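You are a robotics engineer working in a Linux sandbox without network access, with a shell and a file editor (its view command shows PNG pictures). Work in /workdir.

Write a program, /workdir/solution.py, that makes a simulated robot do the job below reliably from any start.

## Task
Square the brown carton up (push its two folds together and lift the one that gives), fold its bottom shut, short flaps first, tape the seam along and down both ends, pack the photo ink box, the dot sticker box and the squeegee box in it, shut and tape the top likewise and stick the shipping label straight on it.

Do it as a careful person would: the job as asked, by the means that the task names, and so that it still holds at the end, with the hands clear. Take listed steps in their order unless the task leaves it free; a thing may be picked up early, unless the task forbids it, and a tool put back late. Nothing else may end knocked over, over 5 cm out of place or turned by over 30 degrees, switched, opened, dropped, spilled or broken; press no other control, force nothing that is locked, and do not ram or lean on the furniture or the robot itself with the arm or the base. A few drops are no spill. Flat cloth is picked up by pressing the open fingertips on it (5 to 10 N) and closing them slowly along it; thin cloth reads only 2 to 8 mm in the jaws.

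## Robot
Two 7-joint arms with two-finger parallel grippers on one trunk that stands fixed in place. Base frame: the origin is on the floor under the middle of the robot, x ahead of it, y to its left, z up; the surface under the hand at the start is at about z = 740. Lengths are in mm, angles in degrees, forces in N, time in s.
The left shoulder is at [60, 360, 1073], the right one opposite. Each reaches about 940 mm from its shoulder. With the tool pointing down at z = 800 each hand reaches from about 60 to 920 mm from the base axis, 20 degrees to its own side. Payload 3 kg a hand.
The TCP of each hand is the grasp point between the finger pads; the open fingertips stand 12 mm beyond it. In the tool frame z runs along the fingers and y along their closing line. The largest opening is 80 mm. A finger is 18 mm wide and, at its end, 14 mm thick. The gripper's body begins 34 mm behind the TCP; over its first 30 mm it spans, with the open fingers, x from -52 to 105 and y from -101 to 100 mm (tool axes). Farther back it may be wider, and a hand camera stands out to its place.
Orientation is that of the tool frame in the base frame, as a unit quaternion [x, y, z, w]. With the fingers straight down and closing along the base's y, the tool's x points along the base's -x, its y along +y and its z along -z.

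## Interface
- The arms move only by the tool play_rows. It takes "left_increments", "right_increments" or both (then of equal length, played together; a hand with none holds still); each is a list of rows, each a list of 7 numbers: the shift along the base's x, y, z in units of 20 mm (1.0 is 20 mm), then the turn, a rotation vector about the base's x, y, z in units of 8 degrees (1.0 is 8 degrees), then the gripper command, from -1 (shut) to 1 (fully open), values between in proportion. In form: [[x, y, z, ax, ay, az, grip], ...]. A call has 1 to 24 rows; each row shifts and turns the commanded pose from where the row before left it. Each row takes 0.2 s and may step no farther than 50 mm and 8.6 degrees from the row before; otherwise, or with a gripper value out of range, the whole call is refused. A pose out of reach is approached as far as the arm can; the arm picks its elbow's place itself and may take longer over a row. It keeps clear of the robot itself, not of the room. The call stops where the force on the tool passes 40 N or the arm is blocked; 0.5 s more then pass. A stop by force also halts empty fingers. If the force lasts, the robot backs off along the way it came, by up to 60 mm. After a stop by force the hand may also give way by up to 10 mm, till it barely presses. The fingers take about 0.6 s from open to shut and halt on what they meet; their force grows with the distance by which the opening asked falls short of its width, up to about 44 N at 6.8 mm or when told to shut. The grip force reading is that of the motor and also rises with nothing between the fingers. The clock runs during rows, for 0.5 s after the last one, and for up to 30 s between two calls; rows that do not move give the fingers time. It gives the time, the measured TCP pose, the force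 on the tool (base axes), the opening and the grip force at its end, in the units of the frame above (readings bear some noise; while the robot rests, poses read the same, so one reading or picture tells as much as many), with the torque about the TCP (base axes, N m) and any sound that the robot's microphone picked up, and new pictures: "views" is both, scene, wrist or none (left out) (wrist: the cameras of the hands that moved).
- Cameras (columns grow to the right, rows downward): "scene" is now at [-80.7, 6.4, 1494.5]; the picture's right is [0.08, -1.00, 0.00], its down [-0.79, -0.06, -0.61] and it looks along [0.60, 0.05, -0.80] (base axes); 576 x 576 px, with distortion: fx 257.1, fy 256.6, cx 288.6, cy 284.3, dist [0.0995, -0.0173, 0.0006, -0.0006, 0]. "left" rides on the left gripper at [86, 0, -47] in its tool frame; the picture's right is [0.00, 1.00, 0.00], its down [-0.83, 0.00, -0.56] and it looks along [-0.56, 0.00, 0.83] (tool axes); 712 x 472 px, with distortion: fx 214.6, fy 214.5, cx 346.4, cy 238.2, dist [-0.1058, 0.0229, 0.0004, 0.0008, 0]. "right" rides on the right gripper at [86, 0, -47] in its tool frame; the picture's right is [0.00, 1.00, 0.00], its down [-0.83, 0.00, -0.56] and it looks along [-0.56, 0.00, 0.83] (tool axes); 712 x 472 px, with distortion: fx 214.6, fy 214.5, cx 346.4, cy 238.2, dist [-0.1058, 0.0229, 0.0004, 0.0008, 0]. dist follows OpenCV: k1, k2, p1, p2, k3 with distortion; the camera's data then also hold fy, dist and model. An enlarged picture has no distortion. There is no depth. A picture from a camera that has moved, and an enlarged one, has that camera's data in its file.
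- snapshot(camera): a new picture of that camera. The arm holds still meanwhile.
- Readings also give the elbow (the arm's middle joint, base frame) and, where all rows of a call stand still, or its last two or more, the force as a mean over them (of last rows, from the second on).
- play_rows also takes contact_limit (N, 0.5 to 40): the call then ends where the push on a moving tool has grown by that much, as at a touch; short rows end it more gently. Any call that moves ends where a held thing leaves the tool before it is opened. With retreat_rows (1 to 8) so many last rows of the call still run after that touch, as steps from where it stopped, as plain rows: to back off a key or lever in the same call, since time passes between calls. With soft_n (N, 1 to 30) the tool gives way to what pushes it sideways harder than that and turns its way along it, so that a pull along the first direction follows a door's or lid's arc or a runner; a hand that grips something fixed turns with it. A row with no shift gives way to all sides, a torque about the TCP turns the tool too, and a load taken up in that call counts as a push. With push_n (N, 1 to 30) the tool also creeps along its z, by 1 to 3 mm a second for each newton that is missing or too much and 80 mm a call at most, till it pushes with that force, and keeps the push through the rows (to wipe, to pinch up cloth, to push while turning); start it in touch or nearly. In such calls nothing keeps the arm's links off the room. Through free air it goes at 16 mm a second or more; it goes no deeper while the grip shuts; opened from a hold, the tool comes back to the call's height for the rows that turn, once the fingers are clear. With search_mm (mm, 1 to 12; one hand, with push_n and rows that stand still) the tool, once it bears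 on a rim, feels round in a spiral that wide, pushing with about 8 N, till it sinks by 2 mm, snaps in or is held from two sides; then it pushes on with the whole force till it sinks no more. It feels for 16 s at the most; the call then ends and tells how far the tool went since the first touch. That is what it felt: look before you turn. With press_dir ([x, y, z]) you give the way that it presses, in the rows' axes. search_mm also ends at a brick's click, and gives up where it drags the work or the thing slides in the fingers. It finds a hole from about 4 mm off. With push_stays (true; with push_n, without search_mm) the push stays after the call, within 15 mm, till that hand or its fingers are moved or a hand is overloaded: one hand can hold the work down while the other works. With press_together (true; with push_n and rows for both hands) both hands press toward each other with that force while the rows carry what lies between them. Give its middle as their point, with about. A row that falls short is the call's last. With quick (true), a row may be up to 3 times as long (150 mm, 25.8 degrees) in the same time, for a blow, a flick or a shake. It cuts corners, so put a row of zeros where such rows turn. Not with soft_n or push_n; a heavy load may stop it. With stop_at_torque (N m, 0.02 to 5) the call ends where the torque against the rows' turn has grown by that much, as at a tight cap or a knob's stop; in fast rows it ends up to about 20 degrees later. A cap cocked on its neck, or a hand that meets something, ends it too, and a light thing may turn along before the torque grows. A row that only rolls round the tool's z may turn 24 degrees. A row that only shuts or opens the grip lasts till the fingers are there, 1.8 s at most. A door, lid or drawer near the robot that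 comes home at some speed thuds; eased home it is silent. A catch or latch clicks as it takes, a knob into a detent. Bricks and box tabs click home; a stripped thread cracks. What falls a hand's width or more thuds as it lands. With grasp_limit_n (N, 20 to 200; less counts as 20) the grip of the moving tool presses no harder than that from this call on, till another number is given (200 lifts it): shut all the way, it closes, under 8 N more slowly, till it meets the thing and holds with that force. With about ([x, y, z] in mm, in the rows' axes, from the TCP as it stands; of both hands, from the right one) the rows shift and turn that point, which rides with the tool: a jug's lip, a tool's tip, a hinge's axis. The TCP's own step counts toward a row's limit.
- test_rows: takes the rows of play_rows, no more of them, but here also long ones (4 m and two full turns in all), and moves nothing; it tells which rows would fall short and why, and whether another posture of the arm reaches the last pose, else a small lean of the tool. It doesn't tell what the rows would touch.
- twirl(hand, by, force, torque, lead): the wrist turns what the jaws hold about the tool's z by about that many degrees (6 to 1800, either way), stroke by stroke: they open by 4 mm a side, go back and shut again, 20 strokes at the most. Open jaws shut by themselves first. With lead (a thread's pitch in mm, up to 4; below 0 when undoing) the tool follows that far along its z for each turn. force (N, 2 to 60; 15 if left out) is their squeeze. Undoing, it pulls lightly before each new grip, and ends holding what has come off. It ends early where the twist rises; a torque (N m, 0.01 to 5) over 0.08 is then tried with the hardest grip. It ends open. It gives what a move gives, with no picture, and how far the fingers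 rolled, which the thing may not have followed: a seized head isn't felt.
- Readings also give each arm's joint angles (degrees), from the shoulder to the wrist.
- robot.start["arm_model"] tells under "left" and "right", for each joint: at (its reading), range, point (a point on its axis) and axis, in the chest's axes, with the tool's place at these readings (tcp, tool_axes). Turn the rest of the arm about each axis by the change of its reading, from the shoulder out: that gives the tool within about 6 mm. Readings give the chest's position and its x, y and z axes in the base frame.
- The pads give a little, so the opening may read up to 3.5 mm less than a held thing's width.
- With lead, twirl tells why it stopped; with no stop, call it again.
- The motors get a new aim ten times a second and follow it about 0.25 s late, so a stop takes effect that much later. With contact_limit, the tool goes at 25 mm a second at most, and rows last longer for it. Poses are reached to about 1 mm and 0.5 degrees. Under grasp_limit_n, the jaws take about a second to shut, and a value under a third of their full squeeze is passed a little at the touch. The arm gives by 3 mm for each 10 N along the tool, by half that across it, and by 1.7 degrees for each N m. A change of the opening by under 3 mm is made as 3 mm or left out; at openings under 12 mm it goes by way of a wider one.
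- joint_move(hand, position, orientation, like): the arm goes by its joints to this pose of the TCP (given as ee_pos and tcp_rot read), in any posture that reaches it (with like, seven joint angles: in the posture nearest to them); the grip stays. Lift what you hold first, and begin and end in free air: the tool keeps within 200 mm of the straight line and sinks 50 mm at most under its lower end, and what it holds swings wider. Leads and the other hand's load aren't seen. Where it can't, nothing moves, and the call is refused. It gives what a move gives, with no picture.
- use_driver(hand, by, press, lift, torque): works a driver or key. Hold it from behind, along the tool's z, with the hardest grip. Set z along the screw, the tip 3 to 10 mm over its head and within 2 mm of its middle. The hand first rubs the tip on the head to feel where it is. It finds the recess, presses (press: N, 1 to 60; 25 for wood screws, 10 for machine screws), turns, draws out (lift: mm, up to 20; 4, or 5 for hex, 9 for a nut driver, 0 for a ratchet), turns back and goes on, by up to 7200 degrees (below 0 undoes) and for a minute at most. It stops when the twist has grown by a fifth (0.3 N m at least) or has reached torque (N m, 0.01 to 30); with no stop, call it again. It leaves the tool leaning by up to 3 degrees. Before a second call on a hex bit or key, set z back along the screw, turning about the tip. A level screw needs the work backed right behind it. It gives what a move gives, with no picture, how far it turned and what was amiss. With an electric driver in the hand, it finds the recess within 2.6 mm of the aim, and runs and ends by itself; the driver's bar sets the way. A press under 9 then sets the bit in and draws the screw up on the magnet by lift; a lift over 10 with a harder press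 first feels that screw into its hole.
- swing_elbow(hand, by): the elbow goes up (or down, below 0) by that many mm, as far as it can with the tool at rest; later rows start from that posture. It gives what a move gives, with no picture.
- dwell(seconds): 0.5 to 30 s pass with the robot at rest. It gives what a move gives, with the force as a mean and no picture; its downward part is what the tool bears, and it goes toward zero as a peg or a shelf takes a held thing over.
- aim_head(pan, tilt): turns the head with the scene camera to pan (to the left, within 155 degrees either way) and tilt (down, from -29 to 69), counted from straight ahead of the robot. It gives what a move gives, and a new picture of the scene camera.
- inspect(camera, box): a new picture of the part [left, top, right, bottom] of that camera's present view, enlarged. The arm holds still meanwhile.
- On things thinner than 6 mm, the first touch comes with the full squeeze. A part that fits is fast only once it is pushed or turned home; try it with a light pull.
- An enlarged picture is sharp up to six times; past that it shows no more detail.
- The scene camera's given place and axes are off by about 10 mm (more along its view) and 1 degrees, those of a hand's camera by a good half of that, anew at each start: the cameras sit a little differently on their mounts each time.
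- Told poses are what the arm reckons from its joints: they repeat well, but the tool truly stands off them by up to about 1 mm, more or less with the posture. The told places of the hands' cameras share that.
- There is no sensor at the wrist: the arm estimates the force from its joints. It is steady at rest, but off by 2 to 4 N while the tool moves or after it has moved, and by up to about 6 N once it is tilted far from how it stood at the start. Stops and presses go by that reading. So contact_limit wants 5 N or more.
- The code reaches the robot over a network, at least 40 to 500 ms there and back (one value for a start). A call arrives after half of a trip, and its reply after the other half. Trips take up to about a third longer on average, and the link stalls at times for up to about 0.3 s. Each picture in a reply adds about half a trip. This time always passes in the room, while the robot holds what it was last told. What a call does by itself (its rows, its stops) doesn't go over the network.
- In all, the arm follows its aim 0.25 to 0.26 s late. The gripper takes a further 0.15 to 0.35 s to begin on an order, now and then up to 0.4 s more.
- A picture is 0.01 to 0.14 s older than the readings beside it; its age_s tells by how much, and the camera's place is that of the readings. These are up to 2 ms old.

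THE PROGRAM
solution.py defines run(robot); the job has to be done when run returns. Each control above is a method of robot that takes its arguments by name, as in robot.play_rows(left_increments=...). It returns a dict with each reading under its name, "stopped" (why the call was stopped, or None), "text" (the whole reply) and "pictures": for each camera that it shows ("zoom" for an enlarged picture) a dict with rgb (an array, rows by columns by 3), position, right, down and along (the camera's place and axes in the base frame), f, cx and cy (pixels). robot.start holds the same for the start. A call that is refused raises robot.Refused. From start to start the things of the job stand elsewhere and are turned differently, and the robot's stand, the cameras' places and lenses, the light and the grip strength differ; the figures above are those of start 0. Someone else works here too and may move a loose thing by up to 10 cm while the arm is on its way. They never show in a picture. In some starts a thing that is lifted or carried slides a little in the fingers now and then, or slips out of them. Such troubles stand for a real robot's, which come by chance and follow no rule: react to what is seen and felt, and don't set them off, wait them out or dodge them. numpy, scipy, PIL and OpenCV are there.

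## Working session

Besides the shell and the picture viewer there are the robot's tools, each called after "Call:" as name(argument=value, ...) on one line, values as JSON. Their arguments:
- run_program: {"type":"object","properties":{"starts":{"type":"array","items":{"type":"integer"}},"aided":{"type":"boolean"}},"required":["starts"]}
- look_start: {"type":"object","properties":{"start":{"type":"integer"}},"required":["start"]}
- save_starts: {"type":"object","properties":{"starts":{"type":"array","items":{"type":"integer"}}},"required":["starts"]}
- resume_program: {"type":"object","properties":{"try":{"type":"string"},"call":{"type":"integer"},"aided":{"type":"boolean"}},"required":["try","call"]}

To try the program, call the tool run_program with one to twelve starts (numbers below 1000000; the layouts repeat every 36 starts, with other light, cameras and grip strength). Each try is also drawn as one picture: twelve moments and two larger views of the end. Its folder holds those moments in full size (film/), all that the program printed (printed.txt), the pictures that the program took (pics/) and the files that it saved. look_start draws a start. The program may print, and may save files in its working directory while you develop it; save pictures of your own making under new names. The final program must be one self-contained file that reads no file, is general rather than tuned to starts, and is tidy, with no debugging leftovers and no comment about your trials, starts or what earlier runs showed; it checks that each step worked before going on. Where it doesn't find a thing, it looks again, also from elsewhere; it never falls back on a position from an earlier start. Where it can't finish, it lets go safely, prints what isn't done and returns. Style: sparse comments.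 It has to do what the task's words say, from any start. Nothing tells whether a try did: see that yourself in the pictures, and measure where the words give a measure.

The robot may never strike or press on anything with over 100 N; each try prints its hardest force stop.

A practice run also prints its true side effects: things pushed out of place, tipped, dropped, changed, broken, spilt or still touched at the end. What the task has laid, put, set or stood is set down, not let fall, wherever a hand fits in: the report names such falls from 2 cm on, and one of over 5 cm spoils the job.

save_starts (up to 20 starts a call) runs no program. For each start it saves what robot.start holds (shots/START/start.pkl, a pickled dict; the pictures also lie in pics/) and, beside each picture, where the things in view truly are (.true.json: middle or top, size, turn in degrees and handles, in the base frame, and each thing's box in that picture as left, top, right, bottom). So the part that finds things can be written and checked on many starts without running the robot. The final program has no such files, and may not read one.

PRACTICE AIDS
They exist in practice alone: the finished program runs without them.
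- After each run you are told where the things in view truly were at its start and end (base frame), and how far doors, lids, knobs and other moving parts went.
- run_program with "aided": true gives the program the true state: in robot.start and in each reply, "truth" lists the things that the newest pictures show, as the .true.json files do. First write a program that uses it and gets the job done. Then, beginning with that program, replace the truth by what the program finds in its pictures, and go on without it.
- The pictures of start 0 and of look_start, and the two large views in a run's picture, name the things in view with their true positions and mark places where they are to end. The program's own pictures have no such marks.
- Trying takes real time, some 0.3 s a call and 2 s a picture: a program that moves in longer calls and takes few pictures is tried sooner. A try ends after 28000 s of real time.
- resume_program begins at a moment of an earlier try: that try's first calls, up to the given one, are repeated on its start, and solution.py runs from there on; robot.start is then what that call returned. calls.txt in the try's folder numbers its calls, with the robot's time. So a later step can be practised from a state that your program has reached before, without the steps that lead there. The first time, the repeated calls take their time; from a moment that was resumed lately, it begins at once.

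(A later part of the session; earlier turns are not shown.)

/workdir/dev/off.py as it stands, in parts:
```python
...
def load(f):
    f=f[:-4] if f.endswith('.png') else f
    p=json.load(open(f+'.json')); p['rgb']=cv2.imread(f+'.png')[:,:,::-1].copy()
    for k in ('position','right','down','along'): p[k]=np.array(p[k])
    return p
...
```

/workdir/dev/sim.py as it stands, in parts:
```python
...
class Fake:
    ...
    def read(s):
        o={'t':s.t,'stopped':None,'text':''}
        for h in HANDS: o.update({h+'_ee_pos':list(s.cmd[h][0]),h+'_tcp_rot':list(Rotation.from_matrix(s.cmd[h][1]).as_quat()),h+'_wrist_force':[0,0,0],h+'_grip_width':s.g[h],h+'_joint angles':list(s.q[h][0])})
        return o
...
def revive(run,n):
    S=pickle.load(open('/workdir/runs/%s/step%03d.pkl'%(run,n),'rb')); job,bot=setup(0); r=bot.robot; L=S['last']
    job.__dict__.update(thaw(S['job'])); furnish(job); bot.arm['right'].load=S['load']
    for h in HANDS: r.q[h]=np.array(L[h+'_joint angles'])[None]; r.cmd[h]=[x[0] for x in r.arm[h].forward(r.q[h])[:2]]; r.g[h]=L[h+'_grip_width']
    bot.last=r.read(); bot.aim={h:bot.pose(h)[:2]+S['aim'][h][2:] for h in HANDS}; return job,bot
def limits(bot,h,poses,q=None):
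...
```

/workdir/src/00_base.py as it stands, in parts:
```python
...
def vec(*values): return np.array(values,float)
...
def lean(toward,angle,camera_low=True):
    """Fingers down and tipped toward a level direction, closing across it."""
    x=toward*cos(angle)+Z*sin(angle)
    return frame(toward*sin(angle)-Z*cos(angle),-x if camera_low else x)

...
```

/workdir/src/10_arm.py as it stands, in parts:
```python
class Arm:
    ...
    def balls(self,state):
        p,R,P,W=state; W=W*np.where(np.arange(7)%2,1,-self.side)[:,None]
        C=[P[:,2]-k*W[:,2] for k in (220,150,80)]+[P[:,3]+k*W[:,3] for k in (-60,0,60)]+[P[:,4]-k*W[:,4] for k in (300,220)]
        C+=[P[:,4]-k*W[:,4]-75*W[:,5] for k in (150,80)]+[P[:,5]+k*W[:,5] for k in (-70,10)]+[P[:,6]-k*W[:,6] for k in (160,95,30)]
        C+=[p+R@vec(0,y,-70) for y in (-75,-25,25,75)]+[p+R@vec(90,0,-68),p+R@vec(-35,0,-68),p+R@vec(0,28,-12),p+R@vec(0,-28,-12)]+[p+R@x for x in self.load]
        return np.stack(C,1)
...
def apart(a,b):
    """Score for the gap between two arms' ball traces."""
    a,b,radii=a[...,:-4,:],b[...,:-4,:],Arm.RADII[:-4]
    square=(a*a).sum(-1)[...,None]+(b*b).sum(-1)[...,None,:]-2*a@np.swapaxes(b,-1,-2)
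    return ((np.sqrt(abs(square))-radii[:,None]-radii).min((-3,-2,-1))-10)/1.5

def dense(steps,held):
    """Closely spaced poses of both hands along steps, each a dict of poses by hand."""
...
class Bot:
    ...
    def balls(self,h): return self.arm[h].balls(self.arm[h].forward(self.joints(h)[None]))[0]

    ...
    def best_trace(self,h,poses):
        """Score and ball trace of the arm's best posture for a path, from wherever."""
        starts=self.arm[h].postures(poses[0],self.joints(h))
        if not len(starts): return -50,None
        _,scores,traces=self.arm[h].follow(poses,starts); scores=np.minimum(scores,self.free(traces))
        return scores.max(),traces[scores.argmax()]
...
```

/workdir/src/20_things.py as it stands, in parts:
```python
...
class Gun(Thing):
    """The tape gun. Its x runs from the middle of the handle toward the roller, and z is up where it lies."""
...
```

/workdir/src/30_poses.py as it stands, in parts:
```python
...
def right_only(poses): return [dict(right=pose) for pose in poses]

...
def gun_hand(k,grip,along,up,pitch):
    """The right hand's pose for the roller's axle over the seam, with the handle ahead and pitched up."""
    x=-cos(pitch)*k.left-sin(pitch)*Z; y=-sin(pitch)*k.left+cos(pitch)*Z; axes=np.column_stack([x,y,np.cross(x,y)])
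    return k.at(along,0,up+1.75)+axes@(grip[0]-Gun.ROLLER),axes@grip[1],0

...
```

```bash
cd /workdir; cat dev/harness.py; grep -E 'grip|^==' runs/069_start102/dev.txt | cut -c1-170 | head -40; cat dev/sim.py
```

```text
import json,pickle,time,copy,traceback
T00=time.time()
LAYOUTS=json.load(open('/workdir/dev/layouts.json'))
def note(*a):
    with open('dev.txt','a') as f: print(*a,file=f)
def rr(v,n=0): return np.round(np.asarray(v,float),n).tolist() if n else np.round(np.asarray(v,float)).astype(int).tolist()
def things(r):
    t=r.get('truth',[]); t=t['things'] if isinstance(t,dict) else t
    return {x['name']:x for x in t}
class Count:
    def __init__(s,r,n): s.r=r; s.n=n; s.start=r.start; s.Refused=r.Refused; s.truth={}; s.fresh={}
    def __getattr__(s,k):
        f=getattr(s.r,k)
        def g(**kw):
            try: x=f(**kw)
            except s.Refused as e: note(s.n,k,'REFUSED',e); raise
            s.n+=1; s.fresh.update(things(x) if x.get('pictures') else {})
            if 'left_ee_pos' in x:
                hs=[h for h in HANDS if h+'_increments' in kw or kw.get('hand')==h]
                who=[q.name+':%d'%q.lineno for q in traceback.extract_stack() if q.name in STAGE_NAMES][-1:]
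                note(s.n,k[:4],'t%.0f'%x['t'],*who,*['%s%s e%s F%s M%s w%.1f q%s'%(h[0],rr(x[h+'_ee_pos']),rr(x[h+'_ee_pos']-(vec(*kw['position']) if 'position' in kw else s.bot.aim[h][0]),1),rr(x[h+'_wrist_force']),rr(x[h+'_torque'],2),x[h+'_grip_width'],rr(x[h+'_joint angles'])) for h in hs],x.get('heard',''),x['stopped'] or '')
            return x
        return g
def true_carton(T,k):
    """Best effort reading of the truth into a copy of the carton."""
    k=copy.deepcopy(k); g=lambda n:T.get('brown carton '+n); c=T.get('brown carton')
    if g('left wall'): k.skew=g('left wall')['now']
    elif g('back wall'): k.skew=180-g('back wall')['now']
    sk=k.skew
    if c: k.yaw+=wrap(c['yaw']-k.yaw,180)
    u,v=-k.left,k.far
    if k.stance=='lying':
        if c: k.middle=on_table(c['centre'])
        return k
    sg=1 if k.stance=='inverted' else -1
    if sg<0: k.skew=180-sk
    side=75*(u*cos(k.skew)+v*sin(k.skew))+1.75*v; est=[]
    if c: est.append(on_table(c['centre'])+sg*side)
    if g('back wall'): est.append(on_table(g('back wall')['centre'])-sg*side)
    if est: k.middle=np.mean(est,0)
    end='bottom' if sg>0 else 'top'
    for i,n in enumerate(('left','right','back','front') if sg>0 else ('left','right','front','back')):
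        if g('%s %s flap'%(n,end)): k.flaps[i]=g('%s %s flap'%(n,end))['now']
    return k
def say(k): return '%s %s yaw%.1f sk%.0f %s'%(k.stance[:3],rr(k.middle[:2],1),k.yaw,k.skew,rr(k.flaps))
def fill(job,L):
    job.corner=vec(*L['corner']); job.along,job.back=heading(-45),heading(45); job.carton=Carton(L['carton'],L['carton'][2])
    for n,a in zip(SIZES,('ink','dot','squeegee','feeder')): job.blocks[n]=(Feeder if a=='feeder' else Block)(n,L[a],L[a][2])
    job.gun=Gun(job.corner+vec(622,-399,0),50); furnish(job)
def furnish(job):
    keep=table_corner; globals()['table_corner']=lambda v:(job.corner,bearing(job.along)); job.find_table(None); globals()['table_corner']=keep
def true_thing(T,x):
    if isinstance(x,Carton): return true_carton(T,x)
    x=x.like(); t=T.get('red tape gun' if isinstance(x,Gun) else 'shipping label' if isinstance(x,Label) else x.name)
    if t: x.middle=vec(*t['centre']) if isinstance(x,Label) else on_table(t['handles'][0] if isinstance(x,Gun) else t['centre']); x.yaw+=wrap(t['yaw']-x.yaw,x.PERIOD); x.tilt=t['tilt']; return x
STEPS=['drag','tidy','open_up','stand','square','fold_short','fold_long','take_gun','tape','park_gun','check_tape','flip','flare','pack_all','fold_short','slide','fold_long','take_gun','tape','park_gun','check_tape','return_gun','label']
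FINE=set(STEPS)-{'pack_all'}|{'pack','survey','recover'}
STAGE_NAMES=FINE|{'pick','move_gun','restage','roll','rake','set_down','let_go','tour'}
def pack_all(job):
    for name in ITEMS: job.pack(name)
Job.pack_all=pack_all
def project(pic,P):
    P=np.asarray(P,float); d=P-np.array(pic['position']); w=d@np.array(pic['along'])
    x,y=d@np.array(pic['right'])/w,d@np.array(pic['down'])/w
    k1,k2=pic.get('dist',np.zeros(5))[:2]; r=x*x+y*y; g=1+k1*r+k2*r*r
    return np.stack([pic['f']*x*g+pic['cx'],pic['f']*y*g+pic['cy']],-1)
def thaw(v):
    if isinstance(v,dict) and '_c' in v: c=globals()[v['_c']]; o=c.__new__(c); o.__dict__.update(copy.deepcopy({a:b for a,b in v.items() if a!='_c'})); return o
    return {a:thaw(b) for a,b in v.items()} if isinstance(v,dict) else v
def freeze(v):
    if isinstance(v,Thing): return dict(copy.deepcopy(v.__dict__),_c=type(v).__name__)
    return {a:freeze(b) for a,b in v.items()} if isinstance(v,dict) else v
def stage(): return ([q.name for q in traceback.extract_stack() if q.name in STAGE_NAMES] or ['?'])[-1]
def versus(T,x):
    if not T or isinstance(x,HeldGun): return ''
    t=true_thing(T,x)
    if t is None: return 'no truth'
    e='err%s %.1f'%(rr(((x.middle-t.middle)@spin(t.yaw))[:2],1),wrap(x.yaw-t.yaw,180))
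    return e+(' sk%.0f fl%s tilt%s'%(x.skew-t.skew,rr(x.flaps-t.flaps),T.get('brown carton',{}).get('tilt')) if isinstance(x,Carton) else ' tilt%s'%t.tilt)
def dev_run(robot,resume=None,stop=None,then=None,only=None):
    """resume: (run folder, call number of a checkpoint); stop: (fine step, count)"""
    S=pickle.load(open('/workdir/runs/%s/step%03d.pkl'%resume,'rb')) if resume else None
    r=Count(robot,S['n'] if S else 0); G=globals()
    if S: r.start=dict(S['start'],**{a:v for a,v in (r.start if 'left_ee_pos' in r.start else r.dwell(seconds=0.5)).items() if a!='pictures'})
    start=S['start'] if S else {a:r.start[a] for a in ('arm_model','chest position','pictures')}; start['pictures']={'scene':start['pictures']['scene']}
    state=dict(top=S['top'] if S else 0,done=list(S['done']) if S else [],skip=list(S['done']) if S else [],count={})
    view0=Eye.view
    def view(s,camera,picture):
        v=view0(s,camera,picture); v.raw=picture; v.last={a:x for a,x in s.bot.last.items() if a not in('pictures','truth')}; return v
    Eye.view=view
    def dump(tag,V,guess=None):
        pickle.dump(dict(tag=tag,shots=[(v.camera,v.raw) for v in V],truth=r.fresh,guess=freeze(guess),last=V[0].last,mounts=job.eye.mounts,tones=job.eye.tones),open('look%03d.pkl'%r.n,'wb')); return V
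    views0=Eye.views
    def views(s,thing,*a): r.fresh={}; return dump(stage(),views0(s,thing,*a),thing)
    Eye.views=views; tour0=Job.tour
    def tour(s):
        r.fresh={}
        for V in tour0(s): yield dump('tour',V)
    Job.tour=tour; locate0=locate
    def located(thing,V):
        m=locate0(thing,V); x=m.thing
        note('   look',r.n,say(x) if isinstance(x,Carton) else '%s %s yaw%.1f'%(x.name,rr(x.middle[:2],1),x.yaw),'moved',rr((x.middle-thing.middle)[:2]),rr(x.yaw-thing.yaw),'| %d/%d %s'%(m.agree,m.belied,'sure' if m.sure else 'WRONG' if m.wrong else 'UNSURE'),versus(r.fresh,x)); return m
    G['locate']=located; seek0=Job.seek
    def seek(s,shapes,V):
        x=seek0(s,shapes,V); note('   seek',shapes[0].name,x and (say(x) if isinstance(x,Carton) else rr(np.r_[x.middle[:2],x.yaw,getattr(x,'size',[])]),versus(r.fresh,x))); return x
    Job.seek=seek; grip0=Job.look_at_grip
    def look_at_grip(s):
        grip0(s); p,R,_=s.bot.pose('right'); t=r.fresh.get('red tape gun'); m,A=HeldGun((p,R),s.grip).pose()
        note('   grip',rr(s.grip[0],1),'turn %.1f'%Rotation.from_matrix(s.grip[1]@Gun.GRIP[1].T).as_rotvec(degrees=True)[1],*(['true handle',rr((vec(*t['handles'][0])-m)@A,1),'centre',rr((vec(*t['centre'])-m)@A,1)] if t else []))
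    Job.look_at_grip=look_at_grip
    for fn in ('shares','area_within'):
        def logged(*a,f=G[fn],fn=fn):
            x=f(*a); x=list(x) if fn=='shares' else x; note('  ',fn,rr(x,2)); return x
        G[fn]=logged
    job=Job(r); bot=r.bot=job.bot; enter=bot.enter
    def loud(plan): plan and note('   plan %.0f'%plan.score,plan.order,*['%s:%s%.0f'%(h[0],'g' if w.glide else 'j' if h in plan.entry else '-',w.score) for h,w in plan.ways.items()]); enter(plan)
    bot.enter=loud
    if S:
        job.__dict__.update(thaw(S['job'])); bot.aim=S['aim']; bot.arm['right'].load=S['load']; job.eye.tones=S['tones']; furnish(job)
        for c,m in S['mounts'].items(): job.eye.mounts[c][:]=m
    class Stop(Exception): pass
    def checkpoint():
        pickle.dump(dict(n=r.n,start=start,top=state['top'],done=state['done'],aim=bot.aim,last={a:x for a,x in bot.last.items() if a not in('pictures','truth')},load=bot.arm['right'].load,mounts=job.eye.mounts,tones=job.eye.tones,job=freeze({a:v for a,v in job.__dict__.items() if a not in FINE|{'bot','eye','steps'}})),open('step%03d.pkl'%r.n,'wb'))
    def wrap_step(name):
        f=getattr(job,name)
        def g(*a):
            if name in state['skip']: state['skip'].remove(name); return
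            state['skip']=[]
            if name=='recover': state['done']=[]; checkpoint()
            try: f(*a)
            except Trouble as t:
                note('   TROUBLE',r.n,name,t); print('[%d %s]'%(r.n,name),end=' '); raise
            state['done'].append(name); checkpoint(); note('==',name,*a,'call',r.n,'real %.0f'%(time.time()-T00),say(job.carton) if job.carton else '')
            if name=='survey': note('   survey',*['%s %s;'%(x.name[:6],versus(r.fresh,x)) for x in (job.carton,job.gun,*job.blocks.values())],rr(job.corner),'%.1f'%bearing(job.along))
            state['count'][name]=state['count'].get(name,0)+1
            if stop==(name,state['count'][name]): raise Stop
        setattr(job,name,g)
    for name in FINE: wrap_step(name)
    def top(i,f):
        def g(): f(); state.update(top=i+1,done=[],skip=[])
        return g
    steps=[(n,top(i,f)) for i,(n,f) in enumerate(job.steps())][state['top']:]; job.steps=lambda:steps
    G['Job']=lambda robot:job
    try: only(job) if only else main(r)
    except Stop: pass
    except Exception as e: print('CRASH',repr(e),[(q.name,q.lineno) for q in traceback.extract_tb(e.__traceback__)][1:])
    if then: then(job)
    print('t',bot.last['t'],'real %.0f'%(time.time()-T00))
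main=run
== survey call 18 real 60 lyi [598.3, -208.2] yaw-45.1 sk2 [0, 0, 0, 0]
== drag call 32 real 105 lyi [600.3, -297.1] yaw-56.7 sk2 [0, 0, 0, 0]
== tidy call 82 real 248 lyi [600.3, -297.1] yaw-56.7 sk2 [0, 0, 0, 0]
== open_up call 101 real 307 lyi [641.7, -357.5] yaw-57.1 sk30 [0, 0, 0, 0]
== stand call 119 real 358 inv [615.9, -293.3] yaw-57.7 sk41 [0, 1, 0, 0]
== square call 137 real 425 inv [578.6, -227.1] yaw-67.8 sk88 [-2, -1, 0, 0]
== fold_short call 148 real 458 inv [580.2, -226.9] yaw-67.2 sk89 [65, 65, 1, -1]
== fold_long call 173 real 530 inv [581.9, -225.5] yaw-63.9 sk88 [90, 90, 90, 90]
== take_gun call 206 real 646 inv [581.9, -225.5] yaw-63.9 sk88 [90, 90, 90, 90]
   grip [36.1, 0.0, 0.5] turn -10.7 true handle [0.1, 0.1, 0.2] centre [93.5, 17.7, -1.4]
== tape call 233 real 769 inv [581.9, -225.5] yaw-63.9 sk88 [90, 90, 90, 90]
== park_gun call 241 real 801 inv [581.9, -225.5] yaw-63.9 sk88 [90, 90, 90, 90]
== recover call 257 real 838 inv [581.9, -226.2] yaw-63.9 sk88 [90, 90, 88, 90]
== slide call 257 real 838 inv [581.9, -226.2] yaw-63.9 sk88 [90, 90, 88, 90]
== fold_long call 281 real 902 inv [582.6, -226.1] yaw-63.5 sk88 [90, 90, 85, 90]
== take_gun call 297 real 952 inv [582.6, -226.1] yaw-63.5 sk88 [90, 90, 85, 90]
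   grip [35.7, 0.0, -0.2] turn -9.7 true handle [0.2, 0.0, -0.8] centre [94.0, 17.1, -0.9]
== tape call 324 real 1090 inv [582.6, -226.1] yaw-63.5 sk88 [90, 90, 85, 90]
== park_gun call 331 real 1121 inv [582.6, -226.1] yaw-63.5 sk88 [90, 90, 85, 90]
== recover call 346 real 1163 inv [583.5, -225.7] yaw-63.7 sk87 [90, 90, 86, 90]
== slide call 346 real 1163 inv [583.5, -225.7] yaw-63.7 sk87 [90, 90, 86, 90]
== fold_long call 371 real 1238 inv [584.0, -225.8] yaw-63.0 sk88 [90, 90, 85, 90]
== take_gun call 388 real 1291 inv [584.0, -225.8] yaw-63.0 sk88 [90, 90, 85, 90]
   grip [36.1, 0.0, -0.1] turn -9.7 true handle [0.4, -0.0, -0.7] centre [94.2, 17.6, -0.7]
== tape call 415 real 1419 inv [584.0, -225.8] yaw-63.0 sk88 [90, 90, 85, 90]
== park_gun call 422 real 1451 inv [584.0, -225.8] yaw-63.0 sk88 [90, 90, 85, 90]
== recover call 437 real 1489 inv [584.7, -225.3] yaw-63.6 sk88 [90, 90, 86, 90]
== slide call 437 real 1489 inv [584.7, -225.3] yaw-63.6 sk88 [90, 90, 86, 90]
== fold_long call 462 real 1556 inv [585.2, -225.6] yaw-63.1 sk88 [90, 90, 86, 90]
== take_gun call 479 real 1610 inv [585.2, -225.6] yaw-63.1 sk88 [90, 90, 86, 90]
   grip [35.7, 0.0, 1.4] turn -11.9 true handle [-0.3, -0.7, -0.2] centre [93.4, 17.3, -1.7]
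== tape call 507 real 1751 inv [585.2, -225.6] yaw-63.1 sk88 [90, 90, 86, 90]
== park_gun call 514 real 1781 inv [585.2, -225.6] yaw-63.1 sk88 [90, 90, 86, 90]
== recover call 529 real 1816 inv [586.1, -225.2] yaw-63.7 sk88 [90, 90, 86, 90]
== slide call 529 real 1816 inv [586.1, -225.2] yaw-63.7 sk88 [90, 90, 86, 90]
== fold_long call 553 real 1880 inv [586.1, -225.9] yaw-63.3 sk88 [90, 90, 84, 90]
== take_gun call 569 real 1929 inv [586.1, -225.9] yaw-63.3 sk88 [90, 90, 84, 90]
   grip [35.8, 0.0, 1.9] turn -12.6 true handle [-1.0, 0.1, -0.1] centre [92.9, 17.4, -0.9]
== tape call 598 real 2081 inv [586.1, -225.9] yaw-63.3 sk88 [90, 90, 84, 90]
import glob,sys,os
exec(compile(''.join(open(f).read() for f in sorted(glob.glob('/workdir/src/*.py')))+open('/workdir/dev/harness.py').read(),'all','exec'))
np.set_printoptions(precision=1,suppress=True,linewidth=200)
class Fake:
    class Refused(Exception): pass
    def __init__(s,n):
        s.start=pickle.load(open('/workdir/shots/%d/start.pkl'%n,'rb')); s.arm={h:Arm(s.start['arm_model'][h],np.array(s.start['chest position']),SIDE[h]) for h in HANDS}
        s.q={h:np.array(s.start[h+'_joint angles'])[None] for h in HANDS}; s.g={h:80 for h in HANDS}; s.t=0
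        s.cmd={h:[x[0] for x in s.arm[h].forward(s.q[h])[:2]] for h in HANDS}; s.start=dict(s.start,**s.read()); s.job=None; s.reset()
    def reset(s): s.mg=99; s.gap=99; s.err=0; s.near=(99,''); s.jm=0; s.scores=[]
    def read(s):
        o={'t':s.t,'stopped':None,'text':''}
        for h in HANDS: o.update({h+'_ee_pos':list(s.cmd[h][0]),h+'_tcp_rot':list(Rotation.from_matrix(s.cmd[h][1]).as_quat()),h+'_wrist_force':[0,0,0],h+'_grip_width':s.g[h],h+'_joint angles':list(s.q[h][0])})
        return o
    def play_rows(s,**kw):
        rows={h:np.array(kw[h+'_increments']) for h in HANDS if h+'_increments' in kw}; n=len(next(iter(rows.values())))
        for i in range(n):
            for h in rows:
                r=rows[h][i]; assert norm(r[:3])<=2.5 and norm(r[3:6])<=8.6/8,'step %s'%r
                p,R=s.cmd[h]; s.cmd[h]=p+r[:3]*20,Rotation.from_rotvec(np.radians(r[3:6]*8)).as_matrix()@R; s.g[h]=(r[6]+1)*40
                s.q[h],e,st=s.arm[h].solve(s.cmd[h],s.q[h],3); s.err=max(s.err,e[0]); s.mg=min(s.mg,s.arm[h].comfort(s.q[h],st)[0])
                if (i%2 or i==n-1) and s.cmd[h][0][2]<960:
                    P=hand_points((*s.cmd[h],s.g[h])); s.near=min(s.near,(P[-len(PALM):,2].min()-TABLE,h[0]+'table'))
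                    for b in s.job.blocks.values():
                        if b.name!=s.skip and norm(b.middle-s.cmd[h][0])<260: s.near=min(s.near,(b.box().distance(P).min(),h[0]+b.name[:3]))
                    if s.skip!='gun' and h=='right': s.near=min(s.near,(min(b.distance(P).min() for b in s.job.gun.boxes()),'gun'))
            s.t+=0.2
            if i%2 or i==n-1: s.gap=min(s.gap,apart(*[s.arm[h].balls(s.arm[h].forward(s.q[h])) for h in HANDS])*1.5+10)
        s.t+=0.8; return s.read()
    def joint_move(s,hand,position,orientation,like):
        s.q[hand]=np.array(like)[None]; s.cmd[hand]=vec(*position),Rotation.from_quat(orientation).as_matrix(); s.t+=4; s.jm+=1; return s.read()
Eye=lambda bot:None
Job.stays=Job.look=Job.shows_inside=lambda *a:True
Job.look_at_grip=lambda s:None
class Blind:
    def __getattr__(s,k): return lambda *a,**kw:[]
Eye=lambda bot:Blind()
def locate(thing,views): return Match(thing,100,100,0,np.zeros(3))
def fake(n,steps=None,verbose=True):
    r=Fake(n); job=r.job=Job(r); bot=job.bot; fill(job,LAYOUTS[n%36]); out=[]
    enter=bot.enter
    def loud(plan):
        r.scores.append('%.0f'%plan.score+('' if plan.score>=2.5 else '(%.0f,%.0f)'%tuple(w.score for w in plan.ways.values()))); plan.score=max(plan.score,0); enter(plan)
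    bot.enter=loud; pick=job.pick; restage=job.restage; rake=job.rake
    def picking(h,block,*a): r.skip=block.name; pick(h,block,*a)
    def restaging(block,k): r.scores.append('(re:'+block.name[:3]); restage(block,k)
    def raking(block): r.scores.append('(rake'); r.skip=block.name; rake(block)
    job.pick=picking; job.restage=restaging; job.rake=raking; job.taped=type('S',(set,),dict(remove=lambda s,x:None))()
    globals()['expect']=lambda c,why:c or 'fingers' in why or r.scores.append('(FAIL '+why)
    for name in steps or STEPS:
        r.reset(); r.skip='gun' if 'gun' in name or name=='tape' else None; t0=time.time()
        try: getattr(job,name)()
        except Exception as e: out.append('%s ABORT %r'%(name,e)); verbose and traceback.print_exc(); break
        bad=r.mg<4 or r.gap<10 or r.err>5 or r.near[0]<(-2 if name=='open_up' else 3) or any('(' in x and x!='2(' and not(name=='flare' and x[:2]=='2(') for x in r.scores)
        line='%s[%s m%.0f g%.0f e%.0f %s%.0f j%d]'%(name,' '.join(r.scores),r.mg,r.gap,r.err,r.near[1],r.near[0],r.jm)
        if verbose: print('%s t%.0f cpu%.1f'%(line,r.t,time.time()-t0),rr(r.q['left'][0]),rr(r.q['right'][0]))
        if bad: out.append(line)
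        if name in ('drag','stand','square','flip','slide') and os.environ.get('AT'): d=job.carton.middle-job.corner; out.append('%s%d,%d,%d'%(name[:2],d@job.along,d@job.back,job.carton.yaw))
    return out,job
def setup(n):
    r=Fake(n); job=r.job=Job(r); bot=job.bot; fill(job,LAYOUTS[n]); r.skip=None; return job,bot
def revive(run,n):
    S=pickle.load(open('/workdir/runs/%s/step%03d.pkl'%(run,n),'rb')); job,bot=setup(0); r=bot.robot; L=S['last']
    job.__dict__.update(thaw(S['job'])); furnish(job); bot.arm['right'].load=S['load']
    for h in HANDS: r.q[h]=np.array(L[h+'_joint angles'])[None]; r.cmd[h]=[x[0] for x in r.arm[h].forward(r.q[h])[:2]]; r.g[h]=L[h+'_grip_width']
    bot.last=r.read(); bot.aim={h:bot.pose(h)[:2]+S['aim'][h][2:] for h in HANDS}; return job,bot
def limits(bot,h,poses,q=None):
    arm=bot.arm[h]
    if q is None:
        Q=arm.postures(poses[0],bot.joints(h)); _,sc,tr=arm.follow(poses,Q); q=Q[np.minimum(sc,bot.free(tr)).argmax()]
    q=q[None]; w={}
    for i,p in enumerate(poses):
        q,e,st=arm.solve(p,q,2); el=st[2][0,3]; m=np.minimum(q-arm.low,arm.high-q)[0]
        for k,v in [('q%d'%(j+1),m[j]) for j in range(7)]+[('elz',(el[2]-930)/5),('pole',(norm(el[:2]-(-110,0))-160)/3),('room',bot.free(arm.balls(st)[:,None])[0]),('err',99 if e[0]<5 else -50)]:
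            w[k]=min(w.get(k,(999,)),(v,i))
    return ' '.join('%s:%.0f@%d%%'%(k,v,100*i/len(poses)) for k,(v,i) in sorted(w.items(),key=lambda x:x[1])[:3] if v<25)
NAMES='l3 l3 l3 l4 l4 l4 l5 l5 l5b l5b l6 l6 l7 l7 l7 h h h h cam blk'.split()
def pair(a,b):
    d=(norm(a[:,:,None]-b[:,None])-Arm.RADII[:,None]-Arm.RADII)[:,:-4,:-4]; i,j,k=np.unravel_index(d.argmin(),d.shape)
    return '%.0f@%d%%:%s-%s'%(d.min(),100*i/len(a),NAMES[j],NAMES[k])
if __name__=='__main__' and 'LIB' not in globals():
    if len(sys.argv)==2: fake(int(sys.argv[1]))
    else:
        from multiprocessing import Pool
        ns=list(range(36)) if sys.argv[1]=='all' else [int(a) for a in sys.argv[1].split(',')]
        def one(n): return fake(n,STEPS[:int(sys.argv[2])+1],False)[0]
        for n,o in zip(ns,Pool(2).map(one,ns,1)): print(n,rr(LAYOUTS[n]['corner'][:2]),*o)
```

```bash
cd /workdir; export OMP_NUM_THREADS=1 OPENBLAS_NUM_THREADS=1; cat > /tmp/t1.py <<'E'
LIB=1; exec(open('/workdir/dev/sim.py').read())
job,bot=revive('069_start102',206); k=job.carton
print(job.corner,k.middle,k.yaw,bot.arm['right'].low,bot.arm['right'].high)
X=vec(1,0,0)
def steps(k,grip,pn=100,pf=34):
    first=[(-150,20,pn-2),(-112,-52,pn),(-112,5,pn),(-105,9,80),(-40,10,80)]; rest=[(110,9,75),(135,14,60),(130,-4,pf+2),(114,-58,pf),(195,-10,55),(170,70,75),(0,90,85)]
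    return right_only(gun_hand(k,grip,*p) for p in first+rest)
for stance in ('inverted','upright'):
  k.stance=stance
  for name,grip in dict(A=Gun.GRIP,A40=(vec(35,0,0),lean(X,40)),C=(vec(52,0,0),lean(X,28,False)),C15=(vec(52,0,0),lean(X,15,False)),D=(vec(52,0,0),lean(X,21))).items():
    for pn,pf in ((100,34),(106,24)):
        poses=dense(steps(k,grip,pn,pf),bot.aim)['right']; sc,tr=bot.best_trace('right',poses)
        print(stance[:3],name,pn,pf,'%.0f'%sc,limits(bot,'right',poses) if tr is not None else '', 'apart %.0f'%apart(tr,bot.balls('left')[None]) if tr is not None else '')
E
python3 /tmp/t1.py
```

```text
[ 242.5 -124.8  740. ] [ 581.9 -225.5  740. ] -63.91790114160133 [-159.  -94. -159.   11. -159.  -28. -204.] [159.  94. 159. 169. 159. 174. 114.]
inv A 100 34 17  apart -3
inv A 106 24 15 q2:14@2% q4:24@39% apart -2
inv A40 100 34 21  apart -14
inv A40 106 24 20 q2:19@7% apart -14
inv C 100 34 15 q4:23@44% q7:24@61% apart -4
inv C 106 24 15 q2:15@0% q4:22@42% q7:24@63% apart -2
inv C15 100 34 16 q5:12@61% q2:15@8% q4:17@44% apart -1
inv C15 106 24 16 q5:12@34% q6:13@0% q2:17@7% apart -0
inv D 100 34 14 err:-50@5% q4:20@44% q6:21@2% apart -2
inv D 106 24 15 q2:11@7% q4:19@42% q5:23@36% apart -1
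upr A 100 34 13 q2:9@8% q4:19@41% apart -13
upr A 106 24 11 err:-50@18% q6:20@15% q4:21@42% apart -13
upr A40 100 34 16 q4:25@41% apart -20
upr A40 106 24 16 pole:21@60% q2:23@0% apart -19
upr C 100 34 14 err:-50@5% q4:18@44% q5:21@36% apart -12
upr C 106 24 10 q6:6@0% q5:8@21% q7:9@65% apart -12
upr C15 100 34 -50 err:-50@30% pole:-29@41% q5:0@30% apart -2
upr C15 106 24 -50 err:-50@28% pole:-26@42% q5:0@28% apart -2
upr D 100 34 13 q5:9@36% q2:15@97% q4:16@44% apart -12
upr D 106 24 11 q5:7@60% q2:11@97% q6:12@0% apart -12
```

```bash
cd /workdir; sed -n '/== take_gun call 206/,/== park_gun call 241/p' runs/069_start102/dev.txt | cut -c1-190; for s in 100 101 102 104 106 107 110 116; do python3 - <<E
import pickle,glob
f=sorted(glob.glob('/workdir/runs/069_start$s/step*.pkl'))
g=[pickle.load(open(x,'rb'))['last'] for x in f]
print($s,max(l['right_grip_force'] for l in g),max(l['left_grip_force'] for l in g))
E
done
```

```text
== take_gun call 206 real 646 inv [581.9, -225.5] yaw-63.9 sk88 [90, 90, 90, 90]
   plan 18 ('left', 'right') l:-18 r:j20
207 join t302 tape:984 r[570, -362, 1131] e[-0.4, -0.2, -0.2] F[1, -2, -4] M[0.06, 0.07, 0.0] w22.0 q[24, -13, -20, 125, -16, 62, -145]  
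208 join t304 tape:984 r[593, -431, 1298] e[-0.0, 0.2, 0.2] F[0, -2, -3] M[0.06, 0.12, 0.12] w22.0 q[54, -42, -48, 125, -41, 45, -158]  
209 join t306 tape:984 r[674, -415, 1187] e[-0.2, -0.2, -0.5] F[2, -2, -5] M[0.16, 0.16, 0.54] w22.0 q[84, -71, -78, 124, -68, 28, -171]  
210 play t307 tape:984 r[674, -414, 1135] e[0.1, 0.8, 0.9] F[2, 0, -4] M[-0.1, 0.18, 0.36] w22.0 q[85, -71, -85, 127, -73, 22, -169]  
   grip [36.1, 0.0, 0.5] turn -10.7 true handle [0.1, 0.1, 0.2] centre [93.5, 17.7, -1.4]
214 play t309 tape:986 r[674, -414, 1133] e[-0.0, 0.5, 0.6] F[0, 0, -4] M[-0.07, 0.03, 0.16] w22.0 q[86, -69, -81, 124, -64, 35, -174]  
215 play t311 tape:986 r[670, -407, 1057] e[0.3, 0.6, 1.1] F[0, -1, -4] M[0.08, -0.06, 0.31] w22.0 q[87, -70, -90, 127, -71, 27, -171]  
216 play t312 roll:979 r[659, -386, 1065] e[0.4, -1.9, 0.4] F[5, -5, -5] M[-0.6, -0.16, 0.31] w22.3 q[86, -67, -89, 130, -74, 26, -166]  
217 play t314 roll:979 r[658, -383, 1116] e[-0.6, -0.2, 0.4] F[2, -2, -4] M[-0.26, -0.08, 0.39] w22.5 q[85, -67, -82, 129, -67, 32, -168]  
218 play t316 roll:979 r[622, -310, 1133] e[-0.6, 0.3, 1.9] F[3, -3, 3] M[0.16, 0.18, 0.45] w22.0 q[82, -51, -75, 136, -86, 27, -150] rip 
219 play t317 tape:993 r[622, -310, 1133] e[-1.2, 0.9, 3.7] F[3, -2, 6] M[0.07, 0.18, 0.42] w22.0 q[81, -51, -75, 136, -86, 27, -150]  
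220 play t318 tape:993 r[622, -310, 1133] e[-0.9, 0.4, 4.9] F[2, -2, 10] M[0.08, 0.3, 0.33] w22.0 q[82, -51, -75, 136, -86, 27, -150]  
221 play t320 roll:979 r[596, -257, 1133] e[-0.7, -0.2, 5.0] F[3, -3, 10] M[-0.21, 0.21, 0.24] w22.0 q[82, -47, -70, 139, -89, 28, -140] rip 
222 play t322 tape:995 l[563, -170, 959] e[0.8, 0.2, 0.2] F[-1, 2, 3] M[0.06, -0.06, 0.21] w70.0 q[-13, 63, 68, 96, -20, 37, -64]  
223 play t323 tape:995 l[622, -156, 955] e[-0.5, 0.8, 1.2] F[-1, 2, 2] M[-0.11, -0.19, 0.27] w0.0 q[-1, 71, 66, 64, -21, 70, -84]  
224 play t325 tape:995 l[624, -156, 933] e[0.7, 0.8, 7.7] F[-2, 3, 17] M[0.05, -0.01, 0.09] w0.0 q[0, 72, 65, 64, -21, 69, -85]  
225 play t329 roll:979 r[524, -110, 1128] e[-0.7, 0.3, 0.1] F[3, -1, -2] M[0.34, 0.53, 0.44] w22.0 q[89, -37, -57, 143, -93, 36, -117] rip, rip, rip 
226 play t332 tape:998 r[467, 9, 1056] e[-1.2, 2.6, 1.3] F[2, 1, -5] M[0.56, 0.51, 0.17] w22.3 q[97, -4, -41, 137, -93, 59, -112]  
227 play t334 roll:979 r[468, 7, 1013] e[-0.9, 2.5, 0.8] F[4, 2, -4] M[0.5, 0.55, 0.08] w22.7 q[96, 2, -41, 138, -94, 56, -106]  
228 play t335 tape:1000 r[463, 16, 1028] e[-0.1, 0.6, 1.1] F[3, -2, -3] M[0.32, 0.4, 0.3] w22.7 q[96, 0, -40, 137, -92, 54, -106]  
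229 play t337 tape:1000 r[458, 26, 1090] e[-0.7, 0.6, 0.7] F[4, -2, -5] M[0.31, 0.42, 0.15] w22.7 q[99, -12, -44, 136, -87, 50, -109]  
230 play t338 tape:1000 r[498, -55, 1189] e[-0.8, 1.2, 0.7] F[2, 0, -4] M[0.06, 0.26, 0.08] w22.1 q[92, -36, -47, 138, -81, 44, -122]  
231 play t340 tape:1000 r[588, -239, 1209] e[0.0, 0.6, 0.9] F[3, 0, -4] M[0.0, 0.28, 0.21] w22.0 q[84, -55, -62, 135, -76, 39, -146] snap 
232 play t342 tape:1001 l[623, -157, 959] e[0.4, -0.2, 0.3] F[1, 2, 3] M[-0.02, -0.14, -0.03] w0.0 q[0, 70, 66, 63, -20, 71, -84]  
233 play t343 tape:1001 l[567, -40, 1034] e[0.7, 0.3, 0.8] F[0, 2, 3] M[-0.12, -0.11, 0.16] w0.0 q[-30, 57, 79, 97, -17, 66, -82]  
== tape call 233 real 769 inv [581.9, -225.5] yaw-63.9 sk88 [90, 90, 90, 90]
   plan 20 ('left', 'right') l:-25 r:j22
234 join t345 park_gun:1005 r[588, -240, 1208] e[-0.8, 0.0, 0.1] F[2, 0, -4] M[0.06, 0.29, 0.27] w22.0 q[74, -43, -58, 137, -64, 28, -152]  
235 join t349 park_gun:1005 r[781, -595, 1020] e[0.5, 0.5, 0.1] F[2, 1, -5] M[-0.42, 0.27, 0.43] w22.0 q[-7, 38, -26, 80, 61, 67, -102]  
236 play t350 park_gun:1005 r[779, -596, 1019] e[-1.0, -0.9, -0.9] F[1, 1, -4] M[-0.53, 0.1, 0.09] w22.0 q[-8, 38, -25, 80, 62, 68, -102]  
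237 play t352 park_gun:1006 r[834, -535, 879] e[-0.0, 0.3, -0.4] F[2, -2, -3] M[-0.31, 0.17, 0.52] w22.0 q[-5, 54, -21, 72, 70, 58, -105]  
238 play t353 park_gun:1006 r[859, -507, 809] e[-1.0, -0.8, -0.4] F[2, 0, -4] M[-0.26, 0.39, 0.4] w22.0 q[-6, 65, -17, 62, 71, 54, -103]  
239 play t356 park_gun:1006 r[860, -507, 770] e[-0.6, -1.3, 0.9] F[3, -1, -1] M[-0.11, 0.14, 0.52] w22.0 q[-7, 70, -16, 58, 71, 52, -105]  
240 play t357 park_gun:1007 r[860, -506, 770] e[-0.7, 0.3, 0.9] F[1, -1, 3] M[-0.1, 0.17, 0.34] w59.9 q[-7, 70, -16, 58, 71, 53, -104]  
241 play t359 park_gun:1007 r[833, -537, 880] e[-0.7, -1.0, -0.0] F[2, 2, 0] M[-0.15, 0.13, 0.21] w59.9 q[-6, 54, -20, 72, 69, 58, -104]  
== park_gun call 241 real 801 inv [581.9, -225.5] yaw-63.9 sk88 [90, 90, 90, 90]
100 21.2 17.1
101 35.6 27.4
102 21.7 16.8
104 31.2 24.3
106 41.5 31.3
107 23.3 18.1
110 30.0 24.0
116 34.9 26.6
```

```bash
cd /workdir; for s in 106 110 104; do echo $s; grep -E 'roll:|tape:|shares|grip' runs/069_start$s/dev.txt | grep -v ' l\[' | sed -E 's/q\[[^]]*\]//; s/r\[[^]]*\]//' | cut -c1-130 | sed -n '3,26p'; done 2>&1 | head -75
```

```text
106
161 join t280 tape:984  e[0.0, -0.0, -0.1] F[-3, 1, -5] M[-0.13, -0.01, 0.0] w21.8   
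162 join t286 tape:984  e[-0.1, -0.1, -0.2] F[-1, -2, -5] M[0.24, -0.13, 0.17] w21.8   
163 play t287 tape:984  e[0.2, 0.3, -0.5] F[-2, 0, -4] M[0.31, -0.12, 0.12] w21.8   
   grip [36.9, 0.0, -0.3] turn -0.3 true handle [0.1, -0.4, -0.3] centre [93.5, 17.4, -0.0]
167 play t290 tape:986  e[0.3, 0.0, -0.2] F[-2, 1, -3] M[0.14, -0.08, 0.09] w21.8   
168 play t292 tape:986  e[-0.9, 0.1, -0.1] F[-1, -1, -5] M[0.09, -0.34, 0.06] w21.8   
169 play t293 roll:979  e[0.7, -2.9, 0.3] F[2, -7, -6] M[-0.71, -0.75, 0.13] w22.1  rip 
170 play t295 roll:979  e[-0.4, -1.6, 0.2] F[-2, -3, -5] M[-0.3, -0.67, -0.16] w22.1  rip 
171 play t298 roll:979  e[-0.4, 0.1, 1.9] F[-2, -2, 1] M[0.27, -0.18, 0.18] w21.8   
172 play t299 tape:993  e[-0.5, 0.3, 3.9] F[-2, -3, 7] M[0.22, -0.15, 0.18] w21.8   
173 play t301 roll:979  e[-0.2, -0.4, 3.6] F[0, -1, 8] M[-0.03, -0.28, -0.02] w21.8  rip 
177 play t311 roll:979  e[-0.8, 0.7, 0.0] F[-2, 0, -5] M[0.15, -0.31, -0.02] w21.8  rip, rip, rip 
178 play t314 tape:998  e[-2.4, 2.9, 0.4] F[-5, 3, -4] M[0.85, 0.11, 0.09] w21.8  rip 
179 play t316 roll:979  e[-3.0, 2.7, 0.3] F[-4, 6, -2] M[0.97, 0.45, 0.1] w22.1  rip 
180 play t318 tape:1000  e[-0.3, -0.0, 0.4] F[-2, 0, -5] M[0.45, -0.07, 0.17] w22.1   
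181 play t320 tape:1000  e[-0.7, 0.2, 0.1] F[-2, 0, -5] M[0.42, -0.02, 0.08] w22.1   
182 play t322 tape:1000  e[-0.0, -0.1, 0.4] F[-2, 0, -6] M[0.39, -0.18, -0.08] w21.8  snap 
183 play t324 tape:1000  e[-0.1, 0.3, 0.2] F[-3, 1, -5] M[0.08, -0.25, -0.09] w21.8   
   shares [1.0, 1.0, 1.0]
   shares [1.0, 1.0, 1.0]
   shares [1.0, 1.0, 1.0]
   shares [1.0]
   shares [1.0, 1.0]
434 join t763 tape:984  e[-0.8, -0.4, -0.3] F[-3, 0, -6] M[0.14, -0.34, -0.06] w21.8   
110
142 play t209 tape:984  e[-1.1, -0.3, 0.2] F[0, 0, -6] M[0.17, -0.03, -0.23] w22.0   
   grip [37.5, 0.0, -0.1] turn -0.6 true handle [1.4, -0.4, -0.1] centre [94.8, 18.2, -1.2]
146 play t211 tape:986  e[-0.9, -0.4, 0.4] F[0, 2, -6] M[0.1, -0.07, -0.26] w22.0   
147 play t212 tape:986  e[-1.0, 0.2, 0.4] F[0, 1, -6] M[0.09, -0.02, -0.15] w22.0   
148 play t214 roll:979  e[-0.0, -3.0, 0.4] F[2, -4, -6] M[-0.87, -0.38, -0.39] w22.0  rip 
149 play t215 roll:979  e[-0.8, -0.8, 0.8] F[1, -2, -6] M[-0.38, -0.19, -0.42] w22.4  rip, rip 
150 play t218 roll:979  e[-1.2, -0.4, 2.2] F[1, -2, 2] M[-0.32, -0.5, -0.16] w22.0   
151 play t219 tape:993  e[-1.3, 0.2, 3.8] F[1, 0, 6] M[-0.47, -0.38, -0.23] w22.0   
152 play t220 tape:993  e[-1.1, -0.2, 4.5] F[1, 0, 10] M[-0.4, -0.2, -0.24] w22.0   
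153 play t222 roll:979  e[-1.5, 0.0, 4.2] F[1, -1, 11] M[-0.29, -0.16, -0.27] w22.0  rip 
157 play t231 roll:979  e[-1.8, 0.3, -0.8] F[0, 2, -5] M[0.3, 0.12, -0.14] w22.0  rip, rip, rip 
158 play t234 tape:998  e[-2.4, 1.7, 0.3] F[-1, 9, -7] M[0.63, 0.25, -0.69] w22.0  rip 
159 play t236 roll:979  e[-1.5, 1.4, 0.5] F[0, 6, -6] M[0.83, 0.08, -0.41] w22.4  rip 
160 play t237 tape:1000  e[-1.1, -0.2, 0.2] F[1, 2, -7] M[0.19, -0.05, -0.4] w22.4   
161 play t239 tape:1000  e[-1.2, 0.3, 0.9] F[1, 1, -7] M[0.19, -0.17, -0.39] w22.4   
162 play t241 tape:1000  e[-1.0, 0.3, 0.3] F[0, 2, -8] M[0.21, -0.18, -0.42] w22.0  snap 
163 play t243 tape:1000  e[-0.8, -0.3, 0.5] F[0, 3, -8] M[-0.06, -0.04, -0.36] w22.0   
   shares [1.0, 1.0, 1.0]
   shares [1.0, 1.0, 1.0]
   shares [1.0, 1.0, 1.0]
   shares [1.0]
   shares [0.77, 1.0]
410 join t600 tape:984  e[-0.9, 0.4, 0.4] F[1, 1, -6] M[0.05, -0.14, -0.19] w22.0   
411 join t601 tape:984  e[-0.3, 0.1, 0.1] F[0, 2, -7] M[0.03, -0.06, -0.43] w22.0   
104
159 play t241 tape:984  e[-0.0, 0.7, 0.1] F[-4, 1, -4] M[-0.23, -0.05, -0.15] w21.9   
   grip [37.0, 0.0, 0.2] turn 0.0 true handle [0.9, -0.8, -0.3] centre [94.3, 17.1, -1.1]
163 play t243 tape:986  e[0.2, 1.0, 0.6] F[-4, 2, -4] M[-0.32, 0.11, -0.19] w21.9   
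164 play t245 tape:986  e[-0.2, 1.1, 0.4] F[-4, 2, -4] M[-0.35, 0.01, -0.13] w21.9   
165 play t246 roll:979  e[0.8, -2.4, 1.2] F[-1, -3, -4] M[-1.18, -0.77, -0.39] w22.0  rip 
166 play t248 roll:979  e[0.5, -1.3, 0.9] F[-2, 0, -4] M[-0.67, -0.24, -0.39] w22.2  rip, rip 
167 play t250 roll:979  e[0.2, 0.7, 2.3] F[-3, 1, 3] M[-0.34, -0.05, -0.12] w21.9   
168 play t252 tape:993  e[-0.4, 1.0, 4.2] F[-3, 1, 8] M[-0.33, -0.12, -0.15] w21.9   
169 play t254 roll:979  e[0.1, -0.3, 4.5] F[-2, 1, 8] M[-0.44, -0.2, -0.24] w21.9  rip 
173 play t263 roll:979  e[0.1, -0.1, 0.5] F[-3, 2, -4] M[-0.04, 0.03, -0.25] w21.9  rip, rip, rip 
174 play t266 tape:998  e[-0.8, 1.8, 0.5] F[-6, 5, -5] M[0.72, 0.43, -0.1] w22.2  rip 
175 play t268 roll:979  e[-0.8, 1.2, 0.6] F[-6, 8, -4] M[0.58, 0.41, -0.29] w22.4  rip 
176 play t269 tape:1000  e[1.0, -0.4, 0.6] F[-3, 3, -4] M[0.04, 0.19, -0.44] w22.4   
177 play t271 tape:1000  e[0.2, 0.0, 0.4] F[-3, 2, -5] M[-0.01, 0.08, -0.3] w22.2   
178 play t273 tape:1000  e[0.6, 0.0, 0.1] F[-3, 1, -5] M[-0.07, -0.21, -0.05] w22.0  snap 
179 play t275 tape:1000  e[0.1, 0.0, 0.9] F[-4, 4, -4] M[-0.23, -0.02, -0.25] w21.9   
   shares [1.0, 1.0, 1.0]
   shares [1.0, 1.0, 1.0]
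   shares [1.0, 1.0, 1.0]
   shares [1.0]
   shares [1.0, 1.0]
```

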